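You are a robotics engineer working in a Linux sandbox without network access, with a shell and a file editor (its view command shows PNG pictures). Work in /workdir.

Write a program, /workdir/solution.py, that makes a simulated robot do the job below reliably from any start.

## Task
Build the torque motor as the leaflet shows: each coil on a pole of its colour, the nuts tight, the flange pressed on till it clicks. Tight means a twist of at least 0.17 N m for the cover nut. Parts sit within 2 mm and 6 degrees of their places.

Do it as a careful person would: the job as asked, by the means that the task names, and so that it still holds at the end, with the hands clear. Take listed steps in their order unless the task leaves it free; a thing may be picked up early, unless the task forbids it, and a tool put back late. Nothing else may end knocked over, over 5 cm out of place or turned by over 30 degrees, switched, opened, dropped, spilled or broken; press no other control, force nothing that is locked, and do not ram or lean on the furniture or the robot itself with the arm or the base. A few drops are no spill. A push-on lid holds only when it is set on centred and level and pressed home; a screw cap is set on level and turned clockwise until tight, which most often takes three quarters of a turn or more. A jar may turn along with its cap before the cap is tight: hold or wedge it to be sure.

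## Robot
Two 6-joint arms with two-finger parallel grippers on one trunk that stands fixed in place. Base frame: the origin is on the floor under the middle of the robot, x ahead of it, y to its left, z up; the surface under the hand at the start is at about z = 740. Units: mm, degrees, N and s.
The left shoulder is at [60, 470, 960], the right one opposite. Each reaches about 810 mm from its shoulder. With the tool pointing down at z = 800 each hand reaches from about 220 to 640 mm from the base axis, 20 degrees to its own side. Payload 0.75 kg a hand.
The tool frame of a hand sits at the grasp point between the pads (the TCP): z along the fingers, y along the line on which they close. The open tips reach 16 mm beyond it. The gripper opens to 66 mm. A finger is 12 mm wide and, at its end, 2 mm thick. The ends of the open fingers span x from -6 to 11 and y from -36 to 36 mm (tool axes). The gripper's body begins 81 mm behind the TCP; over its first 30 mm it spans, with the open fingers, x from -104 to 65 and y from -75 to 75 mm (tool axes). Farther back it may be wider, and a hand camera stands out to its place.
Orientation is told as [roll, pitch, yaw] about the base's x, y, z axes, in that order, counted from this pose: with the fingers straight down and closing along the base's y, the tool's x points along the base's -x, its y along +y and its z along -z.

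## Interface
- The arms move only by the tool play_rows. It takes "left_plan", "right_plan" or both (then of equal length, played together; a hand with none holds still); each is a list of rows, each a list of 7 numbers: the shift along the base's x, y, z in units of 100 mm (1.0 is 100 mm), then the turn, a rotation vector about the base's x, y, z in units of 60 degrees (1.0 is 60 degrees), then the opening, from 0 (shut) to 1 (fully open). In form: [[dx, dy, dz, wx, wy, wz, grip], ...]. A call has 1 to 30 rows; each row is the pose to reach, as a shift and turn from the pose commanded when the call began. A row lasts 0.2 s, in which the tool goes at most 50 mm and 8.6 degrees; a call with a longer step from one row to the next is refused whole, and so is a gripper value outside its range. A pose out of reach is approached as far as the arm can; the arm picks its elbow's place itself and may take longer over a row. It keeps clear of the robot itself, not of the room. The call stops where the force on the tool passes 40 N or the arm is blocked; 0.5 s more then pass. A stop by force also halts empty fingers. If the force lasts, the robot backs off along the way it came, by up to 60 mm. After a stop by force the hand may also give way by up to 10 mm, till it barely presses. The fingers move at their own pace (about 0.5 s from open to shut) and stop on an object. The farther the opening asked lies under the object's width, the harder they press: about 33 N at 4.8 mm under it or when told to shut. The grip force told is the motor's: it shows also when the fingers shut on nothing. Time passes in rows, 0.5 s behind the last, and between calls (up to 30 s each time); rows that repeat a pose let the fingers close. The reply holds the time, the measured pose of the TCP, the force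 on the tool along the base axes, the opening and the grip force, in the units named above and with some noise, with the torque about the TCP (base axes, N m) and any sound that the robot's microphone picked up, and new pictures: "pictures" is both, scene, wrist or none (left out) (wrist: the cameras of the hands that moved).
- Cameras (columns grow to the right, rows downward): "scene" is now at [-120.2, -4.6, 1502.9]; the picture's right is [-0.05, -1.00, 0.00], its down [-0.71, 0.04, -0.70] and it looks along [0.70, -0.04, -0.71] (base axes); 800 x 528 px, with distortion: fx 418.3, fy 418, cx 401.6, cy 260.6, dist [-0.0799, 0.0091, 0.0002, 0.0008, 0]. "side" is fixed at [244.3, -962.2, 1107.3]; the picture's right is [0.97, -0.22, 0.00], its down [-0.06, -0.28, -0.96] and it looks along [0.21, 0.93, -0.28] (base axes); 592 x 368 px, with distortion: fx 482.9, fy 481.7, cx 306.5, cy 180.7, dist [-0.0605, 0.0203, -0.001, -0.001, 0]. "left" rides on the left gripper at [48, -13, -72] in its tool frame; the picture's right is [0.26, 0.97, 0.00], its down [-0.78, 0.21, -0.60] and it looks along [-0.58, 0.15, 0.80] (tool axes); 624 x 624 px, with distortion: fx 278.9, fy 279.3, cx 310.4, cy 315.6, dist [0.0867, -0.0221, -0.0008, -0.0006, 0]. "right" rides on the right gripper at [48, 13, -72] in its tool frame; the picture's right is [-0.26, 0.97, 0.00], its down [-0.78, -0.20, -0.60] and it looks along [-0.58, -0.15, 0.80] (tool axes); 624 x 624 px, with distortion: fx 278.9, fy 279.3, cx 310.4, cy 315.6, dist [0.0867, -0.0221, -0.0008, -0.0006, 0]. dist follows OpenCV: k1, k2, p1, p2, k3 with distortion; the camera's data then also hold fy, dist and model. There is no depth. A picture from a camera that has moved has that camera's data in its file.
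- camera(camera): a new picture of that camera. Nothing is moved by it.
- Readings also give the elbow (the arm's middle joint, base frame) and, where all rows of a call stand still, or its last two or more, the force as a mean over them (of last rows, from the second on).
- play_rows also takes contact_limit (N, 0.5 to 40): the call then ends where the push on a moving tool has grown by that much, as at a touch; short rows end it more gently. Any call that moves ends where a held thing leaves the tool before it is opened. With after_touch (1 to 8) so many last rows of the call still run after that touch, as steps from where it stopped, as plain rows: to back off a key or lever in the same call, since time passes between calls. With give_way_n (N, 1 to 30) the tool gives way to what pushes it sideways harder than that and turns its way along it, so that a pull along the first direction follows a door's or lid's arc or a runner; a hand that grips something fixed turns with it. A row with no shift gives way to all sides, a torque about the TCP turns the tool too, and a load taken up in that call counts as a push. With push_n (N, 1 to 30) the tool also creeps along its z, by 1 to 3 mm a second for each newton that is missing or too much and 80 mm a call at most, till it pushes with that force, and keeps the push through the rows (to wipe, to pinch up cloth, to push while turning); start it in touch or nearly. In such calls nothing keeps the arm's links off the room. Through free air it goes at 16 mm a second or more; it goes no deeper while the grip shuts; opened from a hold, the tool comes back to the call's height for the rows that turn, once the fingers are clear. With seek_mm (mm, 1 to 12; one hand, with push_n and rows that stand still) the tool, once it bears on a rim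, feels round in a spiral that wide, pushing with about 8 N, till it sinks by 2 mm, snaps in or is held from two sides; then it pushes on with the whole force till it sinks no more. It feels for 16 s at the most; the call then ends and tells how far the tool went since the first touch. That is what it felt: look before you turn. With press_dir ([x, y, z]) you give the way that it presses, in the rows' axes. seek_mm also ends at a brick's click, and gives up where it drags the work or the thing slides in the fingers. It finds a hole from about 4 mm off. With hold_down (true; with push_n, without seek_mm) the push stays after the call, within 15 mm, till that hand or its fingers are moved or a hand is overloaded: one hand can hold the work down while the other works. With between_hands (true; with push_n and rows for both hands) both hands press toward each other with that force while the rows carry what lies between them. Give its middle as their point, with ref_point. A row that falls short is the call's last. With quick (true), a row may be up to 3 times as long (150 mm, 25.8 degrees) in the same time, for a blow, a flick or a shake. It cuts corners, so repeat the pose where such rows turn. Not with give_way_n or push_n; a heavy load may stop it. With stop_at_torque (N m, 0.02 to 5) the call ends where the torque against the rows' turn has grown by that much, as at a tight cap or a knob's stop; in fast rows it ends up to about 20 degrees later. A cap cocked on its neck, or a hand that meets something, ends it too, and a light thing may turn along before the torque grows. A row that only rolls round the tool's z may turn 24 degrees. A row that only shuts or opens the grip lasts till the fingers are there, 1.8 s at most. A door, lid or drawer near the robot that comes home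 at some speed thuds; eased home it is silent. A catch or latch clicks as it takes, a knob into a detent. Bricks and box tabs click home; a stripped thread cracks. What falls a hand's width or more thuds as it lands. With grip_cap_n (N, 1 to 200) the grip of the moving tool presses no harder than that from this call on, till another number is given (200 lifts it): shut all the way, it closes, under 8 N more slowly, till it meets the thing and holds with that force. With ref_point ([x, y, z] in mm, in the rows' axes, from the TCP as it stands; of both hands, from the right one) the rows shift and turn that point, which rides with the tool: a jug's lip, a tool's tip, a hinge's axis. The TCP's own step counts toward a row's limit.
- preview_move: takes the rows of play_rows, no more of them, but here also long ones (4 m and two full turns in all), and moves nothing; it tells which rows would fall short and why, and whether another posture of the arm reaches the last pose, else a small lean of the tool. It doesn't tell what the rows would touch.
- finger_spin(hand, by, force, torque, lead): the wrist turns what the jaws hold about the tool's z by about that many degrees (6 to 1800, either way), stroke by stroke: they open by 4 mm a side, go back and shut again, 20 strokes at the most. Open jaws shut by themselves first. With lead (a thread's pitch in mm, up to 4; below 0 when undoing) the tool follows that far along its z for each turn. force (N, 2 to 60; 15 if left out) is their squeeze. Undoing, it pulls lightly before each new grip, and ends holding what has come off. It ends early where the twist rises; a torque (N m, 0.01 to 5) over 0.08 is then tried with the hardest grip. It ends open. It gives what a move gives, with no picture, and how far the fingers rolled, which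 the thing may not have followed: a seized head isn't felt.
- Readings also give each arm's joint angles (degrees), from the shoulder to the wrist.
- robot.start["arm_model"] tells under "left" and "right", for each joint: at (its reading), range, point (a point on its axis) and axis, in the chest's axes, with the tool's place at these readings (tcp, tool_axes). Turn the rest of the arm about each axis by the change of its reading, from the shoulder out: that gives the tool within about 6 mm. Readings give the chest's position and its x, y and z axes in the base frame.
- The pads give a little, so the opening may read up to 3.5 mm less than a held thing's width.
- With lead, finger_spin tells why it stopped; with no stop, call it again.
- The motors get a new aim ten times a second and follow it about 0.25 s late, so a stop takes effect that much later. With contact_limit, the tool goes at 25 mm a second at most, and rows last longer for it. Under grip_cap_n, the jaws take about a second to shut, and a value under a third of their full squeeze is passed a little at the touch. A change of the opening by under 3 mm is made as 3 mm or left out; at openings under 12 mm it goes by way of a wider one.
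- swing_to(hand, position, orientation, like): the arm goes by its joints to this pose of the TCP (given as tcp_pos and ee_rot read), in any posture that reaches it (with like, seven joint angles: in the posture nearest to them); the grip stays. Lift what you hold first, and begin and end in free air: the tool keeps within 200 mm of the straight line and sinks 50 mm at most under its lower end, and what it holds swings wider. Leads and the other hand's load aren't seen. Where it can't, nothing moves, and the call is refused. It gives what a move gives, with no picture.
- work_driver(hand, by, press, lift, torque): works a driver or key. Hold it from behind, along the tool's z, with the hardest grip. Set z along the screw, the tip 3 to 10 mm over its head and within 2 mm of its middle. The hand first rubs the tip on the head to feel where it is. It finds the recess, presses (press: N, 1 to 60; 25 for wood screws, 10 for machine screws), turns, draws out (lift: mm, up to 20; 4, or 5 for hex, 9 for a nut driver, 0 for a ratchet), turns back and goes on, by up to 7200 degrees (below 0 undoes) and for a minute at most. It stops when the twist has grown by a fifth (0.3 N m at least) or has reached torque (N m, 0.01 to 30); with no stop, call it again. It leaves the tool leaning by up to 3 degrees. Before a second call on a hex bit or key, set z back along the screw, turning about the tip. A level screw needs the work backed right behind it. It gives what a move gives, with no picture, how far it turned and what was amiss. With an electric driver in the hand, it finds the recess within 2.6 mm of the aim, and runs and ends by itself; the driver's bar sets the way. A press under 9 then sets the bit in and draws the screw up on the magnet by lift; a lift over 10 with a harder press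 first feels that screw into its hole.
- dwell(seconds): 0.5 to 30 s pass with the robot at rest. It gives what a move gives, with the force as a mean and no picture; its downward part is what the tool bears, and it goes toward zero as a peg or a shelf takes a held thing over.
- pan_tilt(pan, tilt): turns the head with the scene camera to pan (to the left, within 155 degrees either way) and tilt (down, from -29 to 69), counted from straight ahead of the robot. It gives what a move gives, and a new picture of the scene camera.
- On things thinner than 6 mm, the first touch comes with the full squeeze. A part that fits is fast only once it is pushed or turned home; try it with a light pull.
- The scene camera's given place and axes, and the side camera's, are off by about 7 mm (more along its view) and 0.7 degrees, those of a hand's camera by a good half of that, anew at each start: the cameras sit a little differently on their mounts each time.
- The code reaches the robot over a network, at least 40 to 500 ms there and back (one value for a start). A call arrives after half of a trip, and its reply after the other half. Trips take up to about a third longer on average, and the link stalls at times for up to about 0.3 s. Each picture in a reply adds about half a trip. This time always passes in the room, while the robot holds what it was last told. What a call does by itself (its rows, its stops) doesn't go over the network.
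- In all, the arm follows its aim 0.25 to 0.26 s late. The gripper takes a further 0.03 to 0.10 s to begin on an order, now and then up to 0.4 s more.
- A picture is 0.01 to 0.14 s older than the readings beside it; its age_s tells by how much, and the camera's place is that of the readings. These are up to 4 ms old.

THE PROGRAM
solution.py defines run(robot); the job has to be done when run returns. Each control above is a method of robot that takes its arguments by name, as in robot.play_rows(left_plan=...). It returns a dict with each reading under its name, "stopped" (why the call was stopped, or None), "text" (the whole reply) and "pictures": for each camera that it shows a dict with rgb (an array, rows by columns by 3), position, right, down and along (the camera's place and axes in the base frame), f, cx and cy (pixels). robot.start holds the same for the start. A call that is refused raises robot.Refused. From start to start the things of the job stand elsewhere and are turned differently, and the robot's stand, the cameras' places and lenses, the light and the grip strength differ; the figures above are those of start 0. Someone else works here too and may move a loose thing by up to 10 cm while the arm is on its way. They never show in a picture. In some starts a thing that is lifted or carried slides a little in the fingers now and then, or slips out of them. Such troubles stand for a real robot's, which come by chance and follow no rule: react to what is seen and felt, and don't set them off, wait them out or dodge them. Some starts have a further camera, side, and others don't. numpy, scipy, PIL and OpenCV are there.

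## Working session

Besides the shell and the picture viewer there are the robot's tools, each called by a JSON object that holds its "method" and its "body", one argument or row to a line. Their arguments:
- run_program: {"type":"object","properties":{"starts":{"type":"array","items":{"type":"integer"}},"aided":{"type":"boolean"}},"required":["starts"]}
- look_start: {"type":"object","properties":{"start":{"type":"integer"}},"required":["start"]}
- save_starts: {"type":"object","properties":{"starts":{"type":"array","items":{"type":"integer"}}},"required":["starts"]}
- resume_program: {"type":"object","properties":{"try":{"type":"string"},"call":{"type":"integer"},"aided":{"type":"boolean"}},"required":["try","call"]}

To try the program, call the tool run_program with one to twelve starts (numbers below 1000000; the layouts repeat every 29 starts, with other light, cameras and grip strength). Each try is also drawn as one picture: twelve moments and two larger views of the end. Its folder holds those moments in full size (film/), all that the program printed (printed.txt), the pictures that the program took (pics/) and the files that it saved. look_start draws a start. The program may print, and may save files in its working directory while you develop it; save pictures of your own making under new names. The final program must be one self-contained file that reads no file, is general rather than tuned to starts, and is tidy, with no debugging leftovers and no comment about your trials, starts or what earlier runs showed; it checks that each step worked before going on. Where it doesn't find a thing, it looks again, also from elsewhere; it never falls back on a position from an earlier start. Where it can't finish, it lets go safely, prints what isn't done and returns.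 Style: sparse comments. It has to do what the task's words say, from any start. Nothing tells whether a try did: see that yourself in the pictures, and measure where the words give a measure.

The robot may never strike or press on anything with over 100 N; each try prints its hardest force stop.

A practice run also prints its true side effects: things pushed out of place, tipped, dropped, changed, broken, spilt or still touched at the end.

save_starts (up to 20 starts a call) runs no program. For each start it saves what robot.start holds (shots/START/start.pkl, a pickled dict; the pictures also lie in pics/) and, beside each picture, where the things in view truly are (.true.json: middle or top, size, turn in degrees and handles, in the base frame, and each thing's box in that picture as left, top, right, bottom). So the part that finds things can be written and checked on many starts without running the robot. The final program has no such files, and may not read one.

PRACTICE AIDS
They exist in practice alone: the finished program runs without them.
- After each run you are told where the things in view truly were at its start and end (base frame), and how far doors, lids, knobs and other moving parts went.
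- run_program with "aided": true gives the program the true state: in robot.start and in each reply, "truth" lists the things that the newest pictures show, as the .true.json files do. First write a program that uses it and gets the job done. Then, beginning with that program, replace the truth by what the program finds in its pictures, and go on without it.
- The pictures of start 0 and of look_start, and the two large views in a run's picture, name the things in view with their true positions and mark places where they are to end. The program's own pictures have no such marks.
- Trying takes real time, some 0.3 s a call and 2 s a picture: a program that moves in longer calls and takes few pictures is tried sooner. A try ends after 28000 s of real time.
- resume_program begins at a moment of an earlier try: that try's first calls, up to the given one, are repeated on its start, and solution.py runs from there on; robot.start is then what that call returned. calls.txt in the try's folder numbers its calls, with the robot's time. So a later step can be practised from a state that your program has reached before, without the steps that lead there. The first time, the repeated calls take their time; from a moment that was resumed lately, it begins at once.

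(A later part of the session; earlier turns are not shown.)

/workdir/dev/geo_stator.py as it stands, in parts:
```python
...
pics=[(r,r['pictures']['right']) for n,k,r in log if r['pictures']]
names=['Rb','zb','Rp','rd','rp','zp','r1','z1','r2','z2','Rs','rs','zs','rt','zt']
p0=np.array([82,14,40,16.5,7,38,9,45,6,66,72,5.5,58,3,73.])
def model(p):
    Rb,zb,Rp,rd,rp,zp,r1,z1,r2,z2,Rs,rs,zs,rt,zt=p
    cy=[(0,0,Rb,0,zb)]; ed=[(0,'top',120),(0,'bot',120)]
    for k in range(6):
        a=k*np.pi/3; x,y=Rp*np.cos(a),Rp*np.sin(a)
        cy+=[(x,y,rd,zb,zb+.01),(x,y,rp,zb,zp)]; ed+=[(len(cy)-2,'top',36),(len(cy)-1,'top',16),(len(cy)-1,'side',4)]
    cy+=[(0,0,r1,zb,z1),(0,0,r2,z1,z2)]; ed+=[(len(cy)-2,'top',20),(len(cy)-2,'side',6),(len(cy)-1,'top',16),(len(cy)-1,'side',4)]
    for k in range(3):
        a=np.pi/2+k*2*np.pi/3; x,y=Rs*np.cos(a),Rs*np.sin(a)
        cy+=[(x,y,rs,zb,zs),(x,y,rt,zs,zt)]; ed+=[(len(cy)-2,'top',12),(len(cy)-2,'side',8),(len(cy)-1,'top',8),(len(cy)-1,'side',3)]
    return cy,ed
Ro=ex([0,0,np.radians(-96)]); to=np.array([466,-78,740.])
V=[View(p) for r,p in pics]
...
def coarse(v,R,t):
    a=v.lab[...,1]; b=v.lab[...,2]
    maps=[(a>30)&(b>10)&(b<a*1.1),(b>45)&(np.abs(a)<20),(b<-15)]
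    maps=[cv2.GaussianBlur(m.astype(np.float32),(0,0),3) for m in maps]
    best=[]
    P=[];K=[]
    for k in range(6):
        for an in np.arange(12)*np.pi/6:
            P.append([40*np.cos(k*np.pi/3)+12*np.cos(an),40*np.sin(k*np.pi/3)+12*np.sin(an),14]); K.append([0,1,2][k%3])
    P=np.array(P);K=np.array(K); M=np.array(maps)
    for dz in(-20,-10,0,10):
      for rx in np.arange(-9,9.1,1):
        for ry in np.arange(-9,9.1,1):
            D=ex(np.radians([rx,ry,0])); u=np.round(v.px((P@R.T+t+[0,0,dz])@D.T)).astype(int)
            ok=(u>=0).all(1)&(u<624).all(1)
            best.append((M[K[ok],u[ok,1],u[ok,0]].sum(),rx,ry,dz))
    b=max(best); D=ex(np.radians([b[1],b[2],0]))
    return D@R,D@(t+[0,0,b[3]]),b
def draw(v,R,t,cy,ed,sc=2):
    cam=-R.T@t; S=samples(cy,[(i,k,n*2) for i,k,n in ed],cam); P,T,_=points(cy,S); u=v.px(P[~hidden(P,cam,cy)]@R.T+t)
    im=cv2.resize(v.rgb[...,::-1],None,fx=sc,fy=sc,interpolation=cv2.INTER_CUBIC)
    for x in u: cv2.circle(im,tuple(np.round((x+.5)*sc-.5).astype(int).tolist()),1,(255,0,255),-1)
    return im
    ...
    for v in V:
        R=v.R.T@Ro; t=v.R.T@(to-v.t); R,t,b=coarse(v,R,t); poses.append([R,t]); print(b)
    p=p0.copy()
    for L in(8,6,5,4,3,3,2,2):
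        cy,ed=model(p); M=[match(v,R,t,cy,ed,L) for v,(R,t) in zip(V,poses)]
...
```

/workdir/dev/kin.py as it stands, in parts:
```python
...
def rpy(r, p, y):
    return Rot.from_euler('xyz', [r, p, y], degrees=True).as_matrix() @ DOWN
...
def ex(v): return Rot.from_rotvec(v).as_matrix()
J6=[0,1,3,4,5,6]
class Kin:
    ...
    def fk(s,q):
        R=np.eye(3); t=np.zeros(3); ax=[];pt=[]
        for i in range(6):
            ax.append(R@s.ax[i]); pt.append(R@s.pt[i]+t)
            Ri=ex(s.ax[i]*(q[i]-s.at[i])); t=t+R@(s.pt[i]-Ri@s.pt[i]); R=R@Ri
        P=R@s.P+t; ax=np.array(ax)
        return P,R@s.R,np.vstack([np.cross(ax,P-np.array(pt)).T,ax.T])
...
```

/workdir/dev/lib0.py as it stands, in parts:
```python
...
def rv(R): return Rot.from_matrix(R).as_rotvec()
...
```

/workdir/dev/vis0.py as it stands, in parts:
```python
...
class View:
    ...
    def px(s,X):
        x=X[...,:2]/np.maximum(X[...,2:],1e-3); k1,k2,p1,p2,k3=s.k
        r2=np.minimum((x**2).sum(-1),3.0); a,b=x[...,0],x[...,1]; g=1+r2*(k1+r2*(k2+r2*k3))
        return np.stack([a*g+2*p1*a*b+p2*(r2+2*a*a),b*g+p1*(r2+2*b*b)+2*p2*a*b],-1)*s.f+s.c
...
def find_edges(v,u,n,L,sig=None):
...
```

View /tmp/c.png

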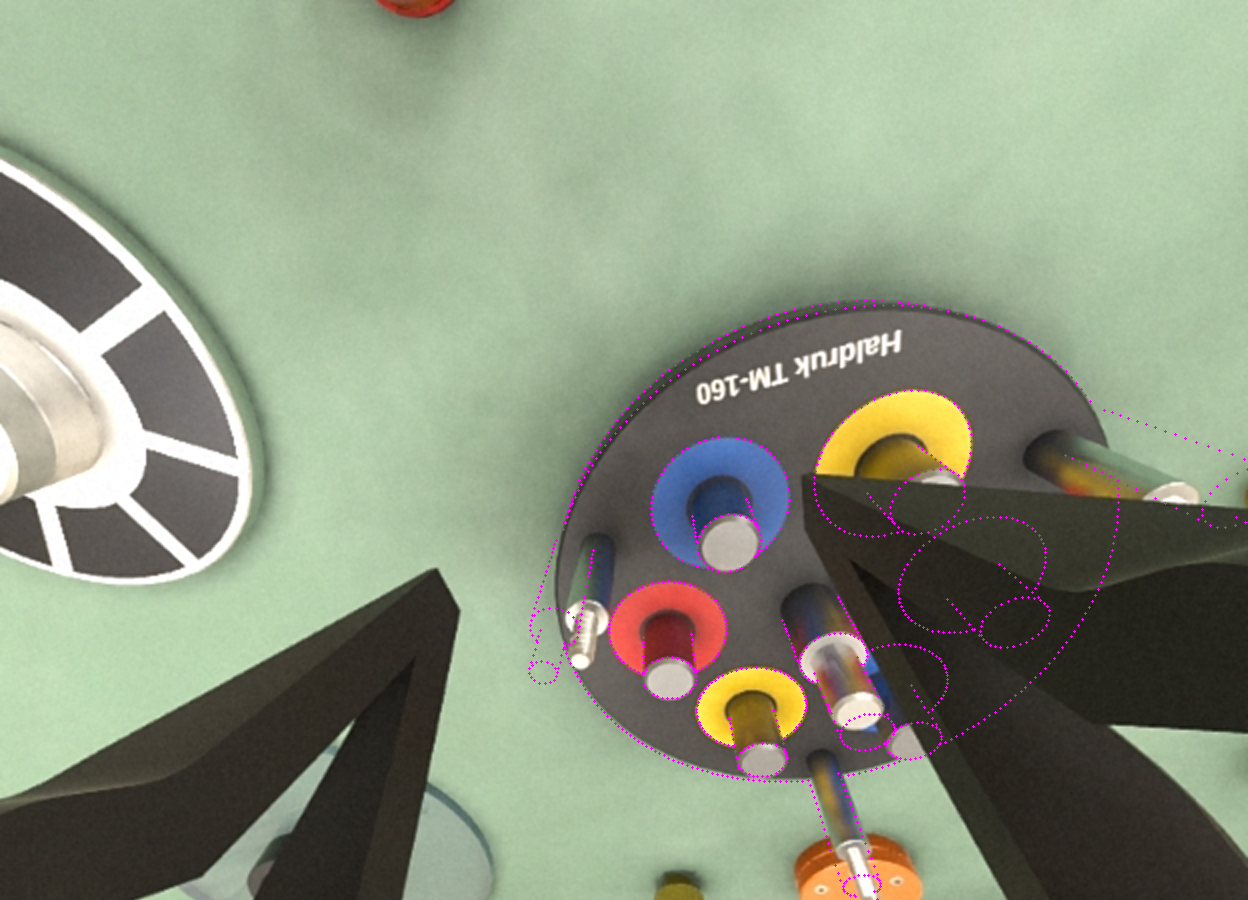

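```bash
cd /workdir; python3 - <<'E'
import re
s=open('dev/geo_stator.py').read()
s=s.replace("'rt','zt']","'rt','zt','a0','a1','a2','d1','d2']").replace("p0=np.array([82,14,40,16.5,7,38,9,45,6,66,72,5.5,58,3,73.])","p0=np.array([82,14,46,19.5,8,38,9,41.4,6,62,72,5,57,3,73.,0,0,0,0,0])")
s=s.replace("rt,zt=p","rt,zt=p[:15]").replace("a=np.pi/2+k*2*np.pi/3; x,y=Rs*np.cos(a),Rs*np.sin(a)","a=np.pi/2+k*2*np.pi/3+p[15+k]/72; RR=Rs+[0,p[18],p[19]][k]; x,y=RR*np.cos(a),RR*np.sin(a)")
s=s.replace("40*np.cos(k*np.pi/3)+12","46*np.cos(k*np.pi/3)+14").replace("40*np.sin(k*np.pi/3)+12","46*np.sin(k*np.pi/3)+14").replace("in(-20,-10,0,10)","in(-12,-6,0,6)").replace("; print(b)","")
s=s.replace("for L in(8,6,5,4,3,3,2,2)","for L in(8,7,6,5,4,3,3,2,2)").replace("[:900])","[560:920,500:])")
s+='''
    cv2.imwrite('/tmp/c.png',np.vstack([draw(V[i],*poses[i],*model(p))[500:1000] for i in (3,6)]))
    for (r,pp),v,(R,t) in zip(pics,V,poses):
        Rc=Ro@R.T; tc=to-Rc@t
        print(np.array(r['right_joint angles'])[J6],'dpos',tc-v.t,'drot',np.degrees(rv(Rc@v.R.T)))
'''
open('dev/geo_stator.py','w').write(s)
E
time python3 dev/geo_stator.py | tail -31
```

```text
2 0.16 {'Rb': 82.0, 'zb': 14.18, 'Rp': 46.19, 'rd': 19.64, 'rp': 7.96, 'zp': 38.71, 'r1': 8.99, 'z1': 41.84, 'r2': 5.98, 'z2': 63.09, 'Rs': 70.18, 'rs': 5.42, 'zs': 53.72, 'rt': 1.97, 'zt': 71.38, 'a0': -0.01, 'a1': 0.01, 'a2': 0.01, 'd1': 0.09, 'd2': 0.11}
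2 0.155 {'Rb': 82.0, 'zb': 13.95, 'Rp': 46.16, 'rd': 19.63, 'rp': 7.95, 'zp': 38.47, 'r1': 8.99, 'z1': 41.62, 'r2': 5.98, 'z2': 62.87, 'Rs': 70.13, 'rs': 5.42, 'zs': 53.49, 'rt': 1.98, 'zt': 71.12, 'a0': -0.02, 'a1': 0.01, 'a2': 0.02, 'd1': 0.1, 'd2': 0.1}
[0.13, 0.15, 0.14, 0.18, 0.14, 0.18, 0.14, 0.17, 0.19, 0.14, 0.14, 0.14, 0.17, 0.16, 0.15, 0.18, 0.18, 0.14, 0.15, 0.17, 0.17, 0.12, 0.15, 0.17, 0.16, 0.14, 0.16, 0.16]
[34.  40.8 74.1 17.3 72.5 65.3] dpos [ 2.46  4.46 -1.75] drot [-2.7   0.58 -1.59]
[ 39.9  70.2  12.1   2.5 120.7   7.6] dpos [-2.66  3.18  3.27] drot [-2.71 -1.46 -2.9 ]
[32.3 37.2 76.4 14.1 72.6 69.7] dpos [ 2.67  4.25 -2.16] drot [-2.6   0.41 -1.73]
[45.  37.1 78.2  3.2 66.7 46.7] dpos [ 0.95  3.11 -1.05] drot [-1.91 -0.38 -1.98]
[42.8 35.3 80.8  0.4 75.7 -6.7] dpos [0.9  1.92 1.7 ] drot [-2.47 -0.71 -1.93]
[45.9 46.3 54.4 -0.2 90.8 -8.8] dpos [-0.56  2.09  1.67] drot [-2.33 -1.07 -2.46]
[ 40.8  44.4  70.1  -0.3  74.4 -19.8] dpos [0.24 2.17 1.57] drot [-2.39 -0.56 -2.05]
[ 42.1  35.3  78.    2.6  71.  -51. ] dpos [ 1.2  -0.06  2.14] drot [-2.34 -0.23 -2.02]
[40.1 35.1 80.7  2.7 65.3 35.4] dpos [ 1.27  3.43 -0.53] drot [-2.   -0.15 -1.95]
[32.4 40.7 69.4 16.4 77.8 62.9] dpos [ 2.73  4.69 -1.71] drot [-2.81  0.54 -1.76]
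[39.7 34.7 79.5 -0.9 65.1 78.7] dpos [ 2.84  4.2  -1.66] drot [-1.84 -0.41 -2.1 ]
[ 47.5  27.   94.3 -11.3  51.4  66.6] dpos [ 1.92  3.66 -0.92] drot [-1.06 -0.54 -1.97]
[39.7 31.6 89.4  3.7 56.4 -1.9] dpos [0.27 1.82 0.22] drot [-1.85  0.17 -1.77]
[40.5 28.1 90.4 -3.1 53.  34.5] dpos [ 0.94  3.23 -0.66] drot [-1.32  0.03 -1.93]
[ 44.9  44.4  62.4  -2.1  78.4 -49.9] dpos [0.39 0.49 2.92] drot [-2.22 -0.71 -2.32]
[ 44.3  39.1  70.6  -1.3  76.9 -50.3] dpos [0.58 0.   2.85] drot [-2.28 -0.68 -2.21]
[ 40.5  39.3  70.6   1.6  73.1 -30.7] dpos [0.24 1.09 1.68] drot [-2.15 -0.25 -2.18]
[37.6 42.7 62.9 13.1 80.5 64.9] dpos [ 1.71  3.71 -1.6 ] drot [-2.47 -0.05 -1.98]
[ 43.3  67.9  17.2  -1.7 114.2   2.6] dpos [-3.06  2.97  0.8 ] drot [-2.71 -1.26 -3.  ]
[38.  47.8 53.3  0.  97.5 -7. ] dpos [0.54 3.83 2.01] drot [-2.98 -0.91 -2.34]
[ 33.6  35.3  77.8  17.6  76.9 -24.3] dpos [0.67 1.05 1.48] drot [-2.89  0.67 -1.58]
[ 37.8  26.3  90.6  10.9  55.3 114.2] dpos [ 3.71  3.51 -2.16] drot [-1.84  0.49 -1.74]
[ 34.4  24.7  94.9  12.2  53.1 113.5] dpos [ 3.91  3.16 -2.38] drot [-1.76  0.64 -1.65]
[ 34.8  36.5  80.9  28.   63.4 -19. ] dpos [-0.37  1.24  0.61] drot [-2.37  1.45 -1.09]
[36.3 24.1 94.4 18.7 53.9 27.9] dpos [ 0.44  2.87 -0.51] drot [-1.75  1.06 -1.45]
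[ 48.5  25.2  97.6  -9.9  41.6 122.2] dpos [ 3.19  3.84 -0.9 ] drot [-0.88 -0.19 -1.84]
[36.2 25.9 89.9 17.7 55.4 29.2] dpos [ 0.39  3.01 -0.54] drot [-1.72  1.04 -1.5 ]
[ 38.9  39.6  67.5  14.   82.  -21.5] dpos [0.31 1.   1.43] drot [-2.82  0.17 -1.83]
real	0m13.002s
user	0m12.888s
sys	0m0.338s
```

View /tmp/c.png

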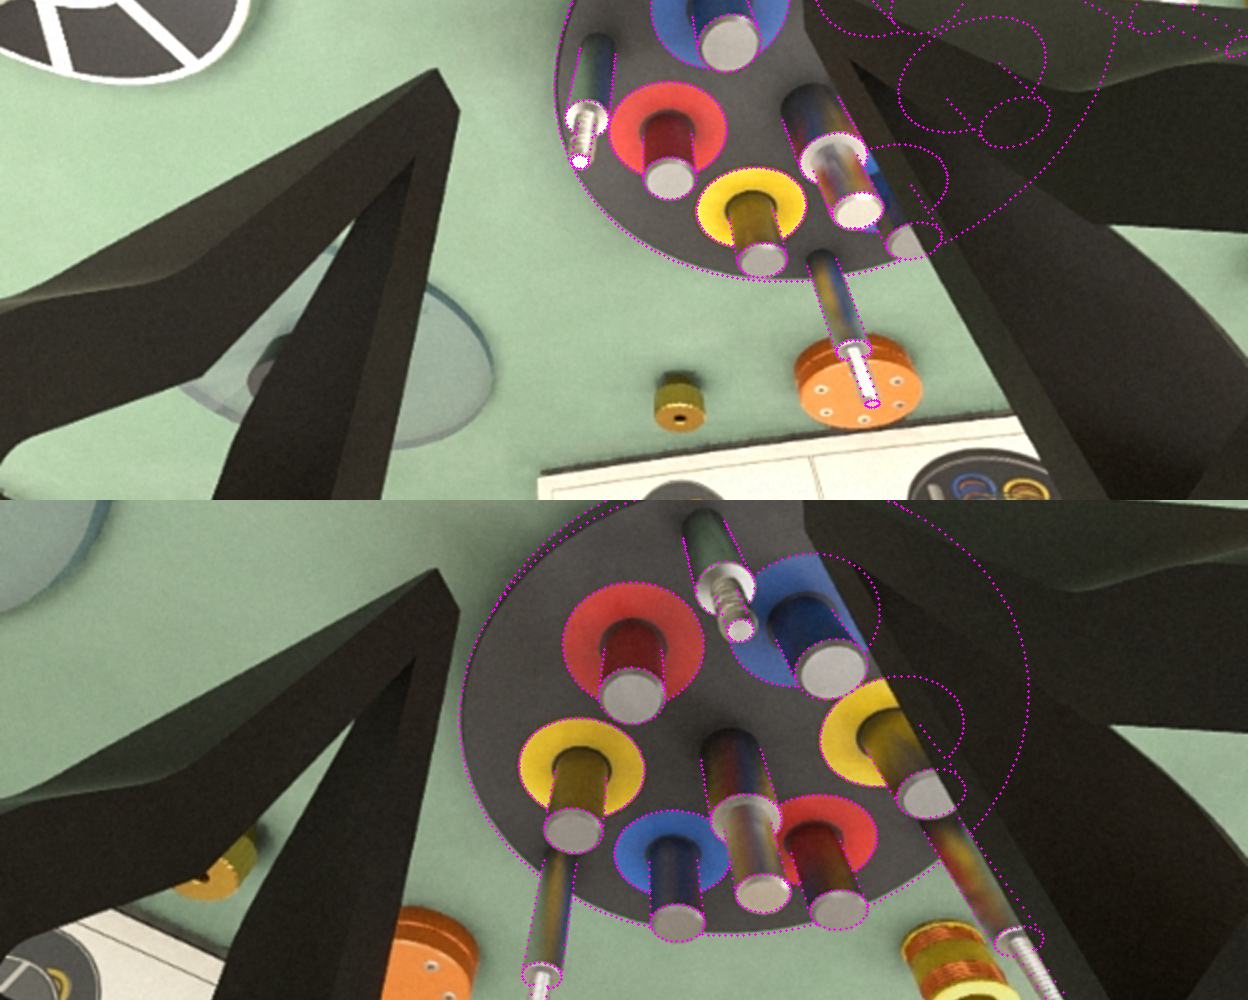

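```bash
cd /workdir; cat > dev/an2.py <<'E'
import pickle,sys; sys.path.insert(0,'dev')
from vis0 import *
from scipy.optimize import least_squares
np.set_printoptions(precision=2,suppress=True,linewidth=200)
start,log,CMD=pickle.load(open('runs/004_start0/log.pkl','rb'))
p,poses=pickle.load(open('/tmp/stator.pkl','rb'))
K=Kin(start,'right')
D=[];prev=None
pi=0
for n,k,r in log:
    q=np.radians(np.array(r['right_joint angles'])[J6]); Pm=np.array(r['right_tcp_pos']); Rm=rpy(*r['right_ee_rot'])
    if r['pictures']:
        v=View(r['pictures']['right']); R,t=poses[pi]; pi+=1
        t=(t+R@[0,0,-2.05])*46/46.16
        J=K.fk(q)[2]; D.append((q,np.sign(q-prev),v,R,t,J,Pm,Rm))
    prev=q
print('nominal mount',np.array([d[7].T@(d[2].t-d[6]) for d in D]).mean(0),np.array([d[7].T@(d[2].t-d[6]) for d in D]).std(0))
def res(x,flex,back):
    out=[]
    Ro=ex([0,0,np.radians(-96+x[14])]); to=np.array([466+x[12],-78+x[13],740.])
    for q,sg,v,R,t,J,Pm,Rm in D:
        dq=np.radians(x[:6]).copy()
        if flex:
            dq[1]+=np.radians(x[15])*(-J[2,1]/500); dq[2]+=np.radians(x[16])*(-J[2,2]/300); dq[4]+=np.radians(x[17])*(-J[2,4]/100); dq[3]+=np.radians(x[18])*(-J[2,3]/100)
        if back: dq+=np.radians(x[19:25])*sg
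        e=J@dq; Rt=ex(e[3:]); tc=Pm+e[:3]+Rt@(v.t-Pm+Rm@x[6:9]); Rc=Rt@v.R@ex(np.radians(x[9:12]))
        Rv=Ro@R.T; tv=to-Rv@t
        pt=v.R.T@(Pm-v.t)*1.3
        out.append(np.r_[(tv+Rv@pt)-(tc+Rc@pt),np.degrees(rv(Rv@Rc.T))*3])
    return np.array(out)
for flex,back in((0,0),(1,0),(0,1),(1,1)):
    s=least_squares(lambda x:np.r_[res(x,flex,back).ravel(),x*.1,x[12:15]],np.zeros(25))
    r=res(s.x,flex,back); print(flex,back,'rms',r.std(0)/[1,1,1,3,3,3]); print('  q',s.x[:6],'cam',s.x[6:12],'obj',s.x[12:15],'flex',s.x[15:19],'back',s.x[19:])
E
python3 dev/an2.py
```

```text
nominal mount [ 49.18  12.49 -72.35] [0.6  0.84 0.3 ]
0 0 rms [0.28 0.32 0.61 0.11 0.08 0.05]
  q [ 0.45  0.6  -1.03 -1.84  1.52  1.34] cam [ 1.16  2.13 -1.88  0.03 -1.33  2.07] obj [-1.65 -1.53 -0.49] flex [0. 0. 0. 0.] back [0. 0. 0. 0. 0. 0.]
1 0 rms [0.27 0.3  0.43 0.1  0.08 0.04]
  q [ 0.45  2.1  -2.18 -1.9   1.54  2.21] cam [ 1.46  1.44 -2.66  0.06 -0.75  1.3 ] obj [-0.92 -0.83 -0.39] flex [-1.25  0.94 -0.07 -0.12] back [0. 0. 0. 0. 0. 0.]
0 1 rms [0.27 0.31 0.58 0.11 0.07 0.05]
  q [ 0.46  0.66 -1.12 -1.86  1.54  1.42] cam [ 1.19  2.08 -2.07  0.03 -1.31  2.05] obj [-1.5  -1.38 -0.52] flex [ 0.  0. -0.  0.] back [-0.01 -0.01  0.04 -0.01  0.02  0.  ]
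1 1 rms [0.25 0.29 0.44 0.1  0.08 0.04]
  q [ 0.45  1.98 -2.23 -1.91  1.55  2.52] cam [ 1.54  1.18 -2.72  0.06 -0.58  1.09] obj [-0.87 -0.78 -0.41] flex [-1.12  0.96 -0.08 -0.14] back [-0.01  0.01  0.03 -0.01  0.01  0.01]
```

```bash
cd /workdir; cat > dev/an3.py <<'E'
import pickle,sys; sys.path.insert(0,'dev')
from vis0 import *
np.set_printoptions(precision=2,suppress=True,linewidth=200)
start,log,CMD=pickle.load(open('runs/004_start0/log.pkl','rb'))
A=[];b=[];RR=[];qs=[]
for n,k,r in log:
    if r['pictures']:
        Pm=np.array(r['right_tcp_pos']); Rm=rpy(*r['right_ee_rot']); v=View(r['pictures']['right'])
        A.append(np.c_[Rm,np.eye(3)]); b.append(v.t-Pm); RR.append(np.degrees(rv(Rm.T@v.R)))
        print(Rm.T@(v.t-Pm),RR[-1],r['right_ee_rot'],r['pictures']['right']['age_s']) if len(A)<9 else 0
A=np.vstack(A);b=np.concatenate(b); x=np.linalg.lstsq(A,b,rcond=None)[0]; print(x,(A@x-b).std(), np.std(RR,0))
tiles=[]
for s in range(29):
    st=pickle.load(open(f'shots/{s}/start.pkl','rb'))
    o=[]
    for side in('left','right'):
        p=st['pictures'][side]; v=View(p); Pm=np.array(st[side+'_tcp_pos']); Rm=rpy(*st[side+'_ee_rot'])
        o+=[Rm.T@(v.t-Pm),np.degrees(rv(Rm.T@v.R)),p['f'],p['cx'],p['cy'],p['dist'][:2]]
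    if s<7: print(s,*o)
    if s<12: tiles.append(cv2.resize(st['pictures']['right']['rgb'][...,::-1],(312,312),interpolation=cv2.INTER_AREA))
cv2.imwrite('/tmp/c.png',np.vstack([np.hstack(tiles[i:i+4]) for i in(0,4,8)]))
E
python3 dev/an3.py
```

```text
[ 48.43  11.61 -72.38] [-25.68 -33.51 100.73] [-0.9, 17.7, -37.8] 0.042
[ 49.61  12.53 -71.72] [-25.61 -33.4  100.64] [-0.5, 23.0, 33.0] 0.025
[ 48.42  11.84 -72.45] [-25.63 -33.47 100.72] [-1.9, 14.4, -42.6] 0.036
[ 49.27  12.02 -72.5 ] [-25.65 -33.32 100.66] [0.5, 3.4, -3.1] 0.039
[ 49.57  13.17 -71.83] [-25.61 -33.35 100.75] [1.8, 11.6, 49.5] 0.032
[ 49.62  13.32 -71.98] [-25.62 -33.33 100.7 ] [1.6, 11.4, 54.9] 0.025
[ 49.7   13.08 -72.3 ] [-25.61 -33.33 100.74] [2.8, 8.5, 60.9] 0.035
[ 49.05  14.14 -72.19] [-25.67 -33.24 100.78] [4.8, 0.8, 92.2] 0.039
[ 48.39  12.82 -72.51  -1.06  -0.84  -0.1 ] 0.142488998487877 [0.04 0.06 0.04]
0 [ 48.53 -13.21 -72.55] [-31.14 -23.98  72.28] 278.9 310.4 315.6 [ 0.09 -0.02] [ 49.31  11.83 -72.41] [-25.65 -33.43 100.66] 278.9 310.4 315.6 [ 0.09 -0.02]
1 [ 47.71 -12.24 -72.7 ] [-31.11 -23.88  72.37] 278.9 310.4 315.6 [ 0.09 -0.02] [ 46.68  13.15 -72.49] [-25.75 -33.27 100.77] 278.9 310.4 315.6 [ 0.09 -0.02]
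2 [ 48.04 -13.17 -72.7 ] [-31.07 -23.89  72.5 ] 278.9 310.4 315.6 [ 0.09 -0.02] [ 48.18  11.33 -72.29] [-25.64 -33.36 100.78] 278.9 310.4 315.6 [ 0.09 -0.02]
3 [ 48.04 -12.58 -72.59] [-31.09 -24.03  72.32] 278.9 310.4 315.6 [ 0.09 -0.02] [ 46.98  13.64 -72.2 ] [-25.72 -33.42 100.69] 278.9 310.4 315.6 [ 0.09 -0.02]
4 [ 47.96 -12.62 -72.49] [-31.19 -24.    72.33] 278.9 310.4 315.6 [ 0.09 -0.02] [ 46.4   13.32 -72.15] [-25.64 -33.38 100.71] 278.9 310.4 315.6 [ 0.09 -0.02]
5 [ 48.17 -13.3  -72.59] [-31.23 -23.99  72.41] 278.9 310.4 315.6 [ 0.09 -0.02] [ 48.08  10.77 -72.65] [-25.67 -33.32 100.78] 278.9 310.4 315.6 [ 0.09 -0.02]
6 [ 48.54 -13.21 -72.75] [-31.02 -23.97  72.45] 278.9 310.4 315.6 [ 0.09 -0.02] [ 48.98  11.96 -72.17] [-25.55 -33.41 100.81] 278.9 310.4 315.6 [ 0.09 -0.02]
```

View /tmp/c.png

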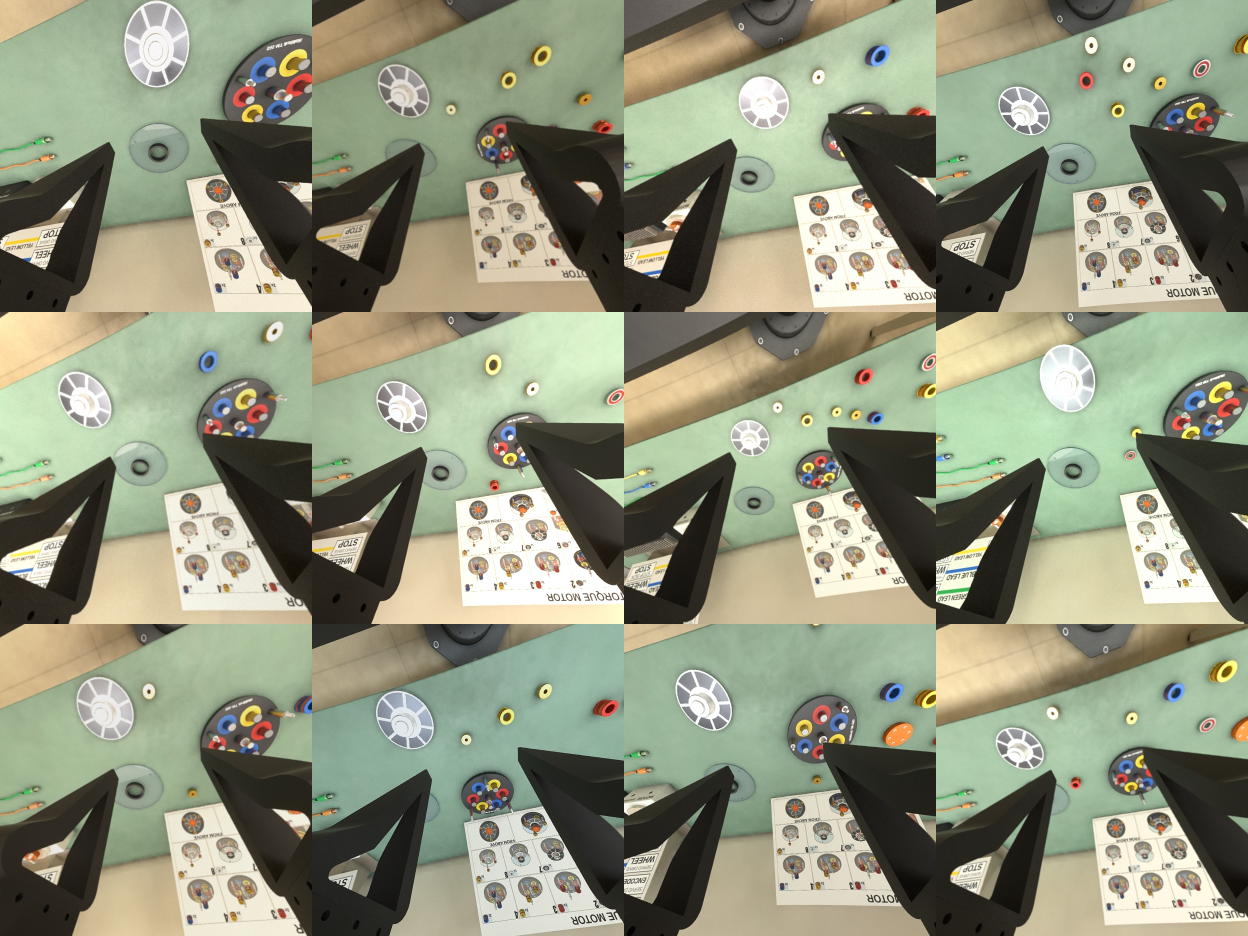

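```bash
cd /workdir; python3 - <<'E'
import cv2,numpy as np
def g(f):
    im=cv2.imread(f).astype(np.float32)/255; im=(np.clip(im*2.2,0,1)**0.7*255).astype(np.uint8)
    im=im[200:]; im=cv2.resize(im,None,fx=1.5,fy=1.5,interpolation=cv2.INTER_CUBIC)
    for x in range(0,624,50):
        cv2.line(im,(int(x*1.5),0),(int(x*1.5),im.shape[0]),(255,0,255),1); cv2.putText(im,str(x),(int(x*1.5)+2,12),0,.4,(255,0,0))
    for y in range(200,624,50):
        cv2.line(im,(0,int((y-200)*1.5)),(im.shape[1],int((y-200)*1.5)),(255,0,255),1); cv2.putText(im,str(y),(2,int((y-200)*1.5)+22),0,.4,(255,0,0))
    return im
P='runs/003_start0/pics/'
cv2.imwrite('/tmp/c.png',np.vstack([np.hstack([g(P+'025_left.png'),g(P+'027_left.png')]),np.hstack([g(P+'028_left.png'),g(P+'029_left.png')])]))
E
```

```text
(no output)
```

View /tmp/c.png

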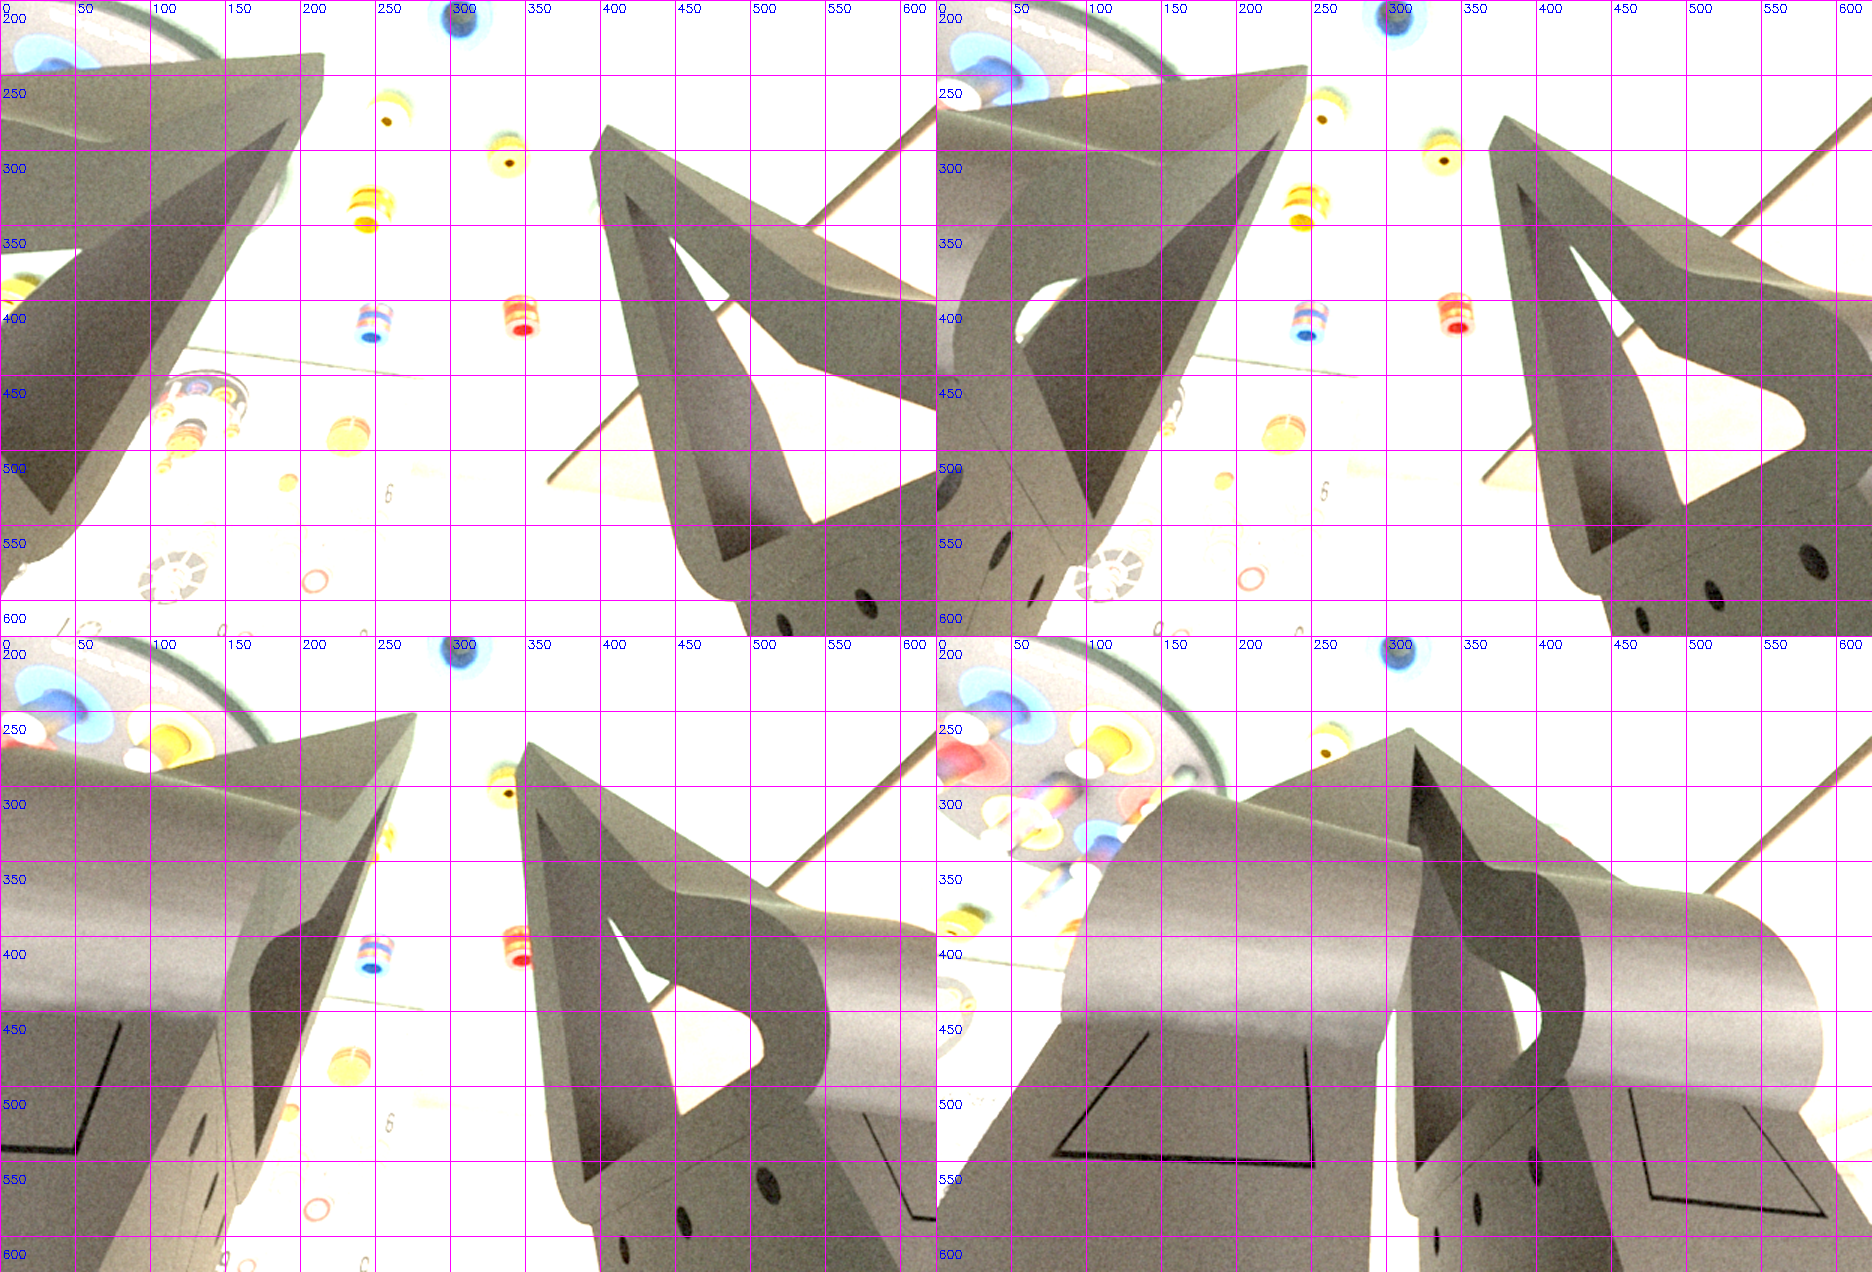

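```bash
cd /workdir; cat > dev/geo_finger.py <<'E'
import pickle,sys; sys.path.insert(0,'dev')
from vis0 import *
from scipy.optimize import least_squares
np.set_printoptions(precision=2,suppress=True,linewidth=200)
ST=[pickle.load(open(f'shots/{s}/start.pkl','rb')) for s in range(29)]
MR={}
for side in('left','right'):
    Rs=[rpy(*st[side+'_ee_rot']).T@View(st['pictures'][side]).R for st in ST]; MR[side]=Rot.from_matrix(Rs).mean().as_matrix()
    ts=[rpy(*st[side+'_ee_rot']).T@(View(st['pictures'][side]).t-st[side+'_tcp_pos']) for st in ST]
    print(side,np.mean(ts,0),np.std(ts,0),np.array2string(MR[side].T,precision=4))
MT={'left':np.array([48.2,-12.9,-72.5]),'right':np.array([48.2,12.9,-72.5])}
v=View(ST[0]['pictures']['left'])
off=[(0,0),(936,0),(0,636),(936,636)]; op=[66.1,45.8,25.9,0]
obs={'A':[(0,-1,323,53),(0,1,608,125),(1,-1,1306,65),(1,1,1505,116),(2,-1,415,713),(2,1,529,742)],
'B':[(0,-1,323,95),(0,1,590,156),(1,1,1489,148),(2,1,516,775)],
'C':[(0,-1,288,120),(0,1,625,194),(1,-1,1278,130),(1,1,1517,183),(2,-1,392,782),(2,1,537,810)],
'D':[(0,-1,52,514),(0,1,723,561),(1,-1,1094,517),(1,1,1592,553),(2,-1,256,1156),(2,1,585,1182),(3,1,1416,1171)],
'E':[(0,1,798,362),(1,-1,1148,265),(1,1,1658,348),(2,-1,316,918),(2,1,647,970)],
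'F':[(0,-1,95,510),(0,1,678,550),(1,1,1549,545),(2,1,553,1180)],
'G':[(0,1,820,285),(1,1,1685,270),(1,-1,1160,165),(2,1,675,892),(2,-1,335,822),(3,1,1485,867)],
'H':[(2,1,807,1102),(3,1,1565,1078),(2,-1,220,1012),(3,-1,1379,1052)],
'I':[(3,1,1800,1112),(3,-1,1062,1020)],
'J':[(3,-1,1180,790),(3,1,1715,895)],
'K':[(3,-1,1420,847),(2,1,780,905),(3,1,1530,873)],
'L':[(0,1,735,601),(1,1,1600,596),(2,1,591,1224),(0,-1,25,563)],
'M':[(3,-1,1235,803),(3,1,1630,885)],
}
names=list(obs)
def res(x):
    t=MT['left']+[0,x[0],0]; R=MR['left']@ex(x[1:4]/100); out=[]
    for k,n in enumerate(names):
        X=x[4+3*k:][:3]
        for p,sg,a,b in obs[n]:
            u=np.array([(a-off[p][0]+.5)/1.5-.5,(b-off[p][1]+.5)/1.5-.5+200])
            out.append(v.px((np.array([X[0],sg*(X[1]+op[p]/2),X[2]])-t)@R)-u)
    return np.r_[np.concatenate(out),x[1:4]]
s=least_squares(res,np.r_[0,0,0,0,np.tile([0,0,-10.],len(names))],loss='soft_l1')
print(s.x[:4]); r=res(s.x); i=0
for k,n in enumerate(names):
    m=2*len(obs[n]); print(n,s.x[4+3*k:][:3],np.abs(r[i:i+m]).max().round(1)); i+=m
E
python3 dev/geo_finger.py
```

```text
left [ 48.4  -12.83 -72.58] [0.43 0.4  0.36] [[ 0.2562  0.9666 -0.    ]
 [-0.7758  0.2056 -0.5966]
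 [-0.5767  0.1529  0.8025]]
right [ 48.22  12.81 -72.38] [1.   1.23 0.17] [[-0.2558  0.9667 -0.0001]
 [-0.7758 -0.2054 -0.5967]
 [-0.5768 -0.1526  0.8025]]
[ 0.59  0.   -0.41  0.57]
A [ 7.31  0.71 16.55] 1.2
B [-2.1   0.25 15.93] 0.8
C [ 1.01  2.19 -1.89] 1.7
D [-17.41   7.09 -55.7 ] 3.5
E [ 10.29   5.6  -43.78] 3.2
F [-26.55   6.73 -52.97] 3.5
G [ 19.23   5.66 -39.26] 6.4
H [ 20.18   6.64 -59.75] 10.9
I [ 19.65  24.84 -59.51] 0.1
J [ 25.04  24.82 -43.8 ] 0.5
K [ 28.36   5.74 -49.04] 21.8
L [-18.62   7.39 -59.24] 2.2
M [ 19.56  22.4  -37.73] 1.5
```

```bash
cd /workdir; cat > dev/geo_finger2.py <<'E'
import pickle,sys; sys.path.insert(0,'dev')
from vis0 import *
from scipy.optimize import least_squares
np.set_printoptions(precision=2,suppress=True,linewidth=200)
ST=[pickle.load(open(f'shots/{s}/start.pkl','rb')) for s in range(29)]
def nominal(side):
    s=1 if side=='left' else -1
    R=Rot.from_matrix(np.array([[0.256*s,0.9667,0],[-0.7758,0.2055*s,-0.5966],[-0.5767,0.1528*s,0.8025]]).T).as_matrix()
    return R,np.array([48.3,-12.8*s,-72.5])
L0=np.array([[[7.3,1.5,16.5],[19.6,22.4,-37.7]],[[7.3,.5,16.4],[-2.1,.3,16]],[[-2.1,.3,16],[-26.5,6.7,-53]]])
TT=[np.linspace(.04,.75,24),np.linspace(.2,.8,8),np.linspace(.04,.9,24)]
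def pts(Ln,op):
    P=[];T=[];I=[]
    for sg in(-1,1):
        for k,(l,tt) in enumerate(zip(Ln,TT)):
            l=(l+[0,op/2,0])*[1,sg,1]; P.append(l[0]+tt[:,None]*(l[1]-l[0])); T.append(np.tile((l[1]-l[0])*sg*(-1 if k==0 else 1)/np.linalg.norm(l[1]-l[0]),(len(tt),1)))
    return np.vstack(P),np.vstack(T)
def proj(v,side,x,P):
    R,t=nominal(side); return v.px((P-t-x[:3])@(R@ex(x[3:]/100)))
D=[]
for st in ST:
    for side in('left','right'):
        v=View(st['pictures'][side]); P,T=pts(L0,66.1); R,t=nominal(side)
        u=proj(v,side,np.zeros(6),P); tt=proj(v,side,np.zeros(6),P+T*.1)-u; n=np.c_[tt[:,1],-tt[:,0]]; n/=np.linalg.norm(n,axis=1)[:,None]
        g=np.stack(np.meshgrid(*[np.arange(-10,10.1,1)]*3),-1).reshape(-1,1,3)
        U=v.px((P-t-g)@R).astype(np.float32); Lg=np.clip(cv2.GaussianBlur(v.lab[...,0],(0,0),1.5),0,45)
        a=cv2.remap(Lg,(U+3*n).astype(np.float32),None,cv2.INTER_LINEAR,borderMode=cv2.BORDER_REPLICATE); b=cv2.remap(Lg,(U-3*n).astype(np.float32),None,cv2.INTER_LINEAR,borderMode=cv2.BORDER_REPLICATE)
        sc=(a-b).mean(1); 
        if not D: print(sc.min(),sc.max())
        k=np.abs(sc).argmax(); D.append([v,side,np.r_[g[k,0],0,0,0],66.1])
Ln=L0.copy()
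for L in(6,4,3,2):
    M=[]
    for v,side,x,op in D:
        P,T=pts(Ln,op); u=proj(v,side,x,P); tt=proj(v,side,x,P+T*.1)-u; n=np.c_[tt[:,1],-tt[:,0]]; n/=np.linalg.norm(n,axis=1)[:,None]
        off,g=find_edges(v,u,n,L); M.append((u+n*off[:,None],n,(g>5)&(u>3).all(1)&(u<620).all(1)))
    for it in range(5):
        N=18+6*len(D); H=np.zeros((N,N)); G=np.zeros(N); allr=[]
        PP=[pts(Ln+.01*np.eye(18)[k].reshape(3,2,3),66.1)[0] for k in range(18)]; P=pts(Ln,66.1)[0]
        for i,((v,side,x,op),(u,n,ok)) in enumerate(zip(D,M)):
            f=lambda x,P:((proj(v,side,x,P)-u)*n).sum(1)[ok]
            r=f(x,P); allr.append(r); J=np.array([(f(x,p)-r)/.01 for p in PP]+[(f(x+np.eye(6)[k]*.01,P)-r)/.01 for k in range(6)]).T
            w=1/(1+(r/(L/4))**2)**2/.3**2; ix=np.r_[np.arange(18),18+6*i+np.arange(6)]
            H[np.ix_(ix,ix)]+=J.T@(J*w[:,None]); G[ix]+=J.T@(w*r)
            pr=1/np.array([2.5,2.5,2.5,.7,.7,.7])**2; H[ix[18:],ix[18:]]+=pr; G[ix[18:]]+=pr*x
        H[:18,:18]+=np.eye(18)/4; G[:18]+=(Ln-L0).ravel()/4
        d=-np.linalg.solve(H,G); Ln+=d[:18].reshape(3,2,3)
        for i in range(len(D)): D[i][2]=D[i][2]+d[18+6*i:][:6]
    print(L,np.median(np.abs(np.concatenate(allr))))
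print(Ln.round(2).tolist()); X=np.array([d[2] for d in D]); print(X[:8]); print(X.mean(0),X.std(0),np.abs(X).max(0)); print(np.array([np.median(np.abs(r)) for r in allr]))
print([r.round(1) for r in allr[:1]])
E
python3 dev/geo_finger2.py
```

```text
-20.019571 1.5566932
6 0.07532615207023752
4 0.06889069425646888
3 0.070079597052506
2 0.06802423650970035
[[[8.6, 0.4, 16.51], [19.77, 22.63, -37.16]], [[7.43, -0.92, 14.1], [-1.99, -1.08, 13.58]], [[0.22, -1.12, 15.05], [-24.54, 5.7, -54.05]]]
[[ 0.01 -0.29  0.48  0.06  0.93  0.  ]
 [ 1.64  0.14 -1.6   0.11 -0.12  0.56]
 [-5.03  3.07  2.61 -0.33  0.06  0.02]
 [ 3.51  4.43 -4.72  0.3  -0.67 -0.04]
 [-3.8   0.86  3.39 -0.28 -0.19 -0.66]
 [-2.89 -1.96  1.8   0.57  0.35  0.33]
 [-5.23  3.04 10.34 -0.48 -0.16 -0.01]
 [ 5.51  4.84 -3.95  0.28 -0.63  0.36]]
[-0.16  0.45  0.17 -0.01  0.04 -0.02] [3.22 2.46 4.1  0.43 0.41 0.39] [ 8.6   5.72 10.34  1.2   0.95  0.91]
[0.08 0.06 0.09 0.09 0.07 0.06 0.08 0.05 0.07 0.12 0.07 0.07 0.06 0.07 0.09 0.05 0.09 0.07 0.07 0.05 0.07 0.06 0.06 0.09 0.07 0.07 0.06 0.06 0.06 0.06 0.06 0.05 0.05 0.05 0.05 0.08 0.09 0.05 0.07
 0.08 0.07 0.06 0.06 0.06 0.06 0.06 0.06 0.11 0.07 0.11 0.07 0.08 0.05 0.08 0.07 0.06 0.12 0.12]
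[array([ 0.1,  0.3, -0.2,  0.1,  0. ,  0. ,  0.1,  0. ,  0.2,  0.4,  0.1,  0.1,  1.5,  0.1, -0.2, -0. , -0.1, -0.1, -0.1, -0.1, -0. , -0.1, -0.2, -0.1, -0.1, -0.2,  0.2,  0.3,  0.3,  0.2,  0.1,  0.2,
        0. ,  0. ,  0. ,  0.1,  0.1,  0.1,  0.1, -0.1, -0.2,  1.5, -0. ,  0.1, -0.1, -0.1, -0.1, -0.1,  0.1,  0.1, -0.1, -0.1, -0.1, -0.1, -0.2, -0. ,  0. , -0. , -0.1, -0.1, -0.2,  0.1,  0.1,  0.1,
        0.1,  0.1, -0. ,  0. ,  0.1, -0. , -0. ,  0.1, -0. ,  0.1, -0. , -0.2, -0.1,  0. ,  0.2,  0. , -0. , -0. ,  0. , -0. , -0. ,  0.1, -0.1,  0. , -0. , -0. ,  0. , -0.1,  1.8, -0.1,  0.1,  0.1,
       -0. ,  0.1,  0.1, -0.1,  0.2, -0. , -0.1, -0. ,  0.1])]
```

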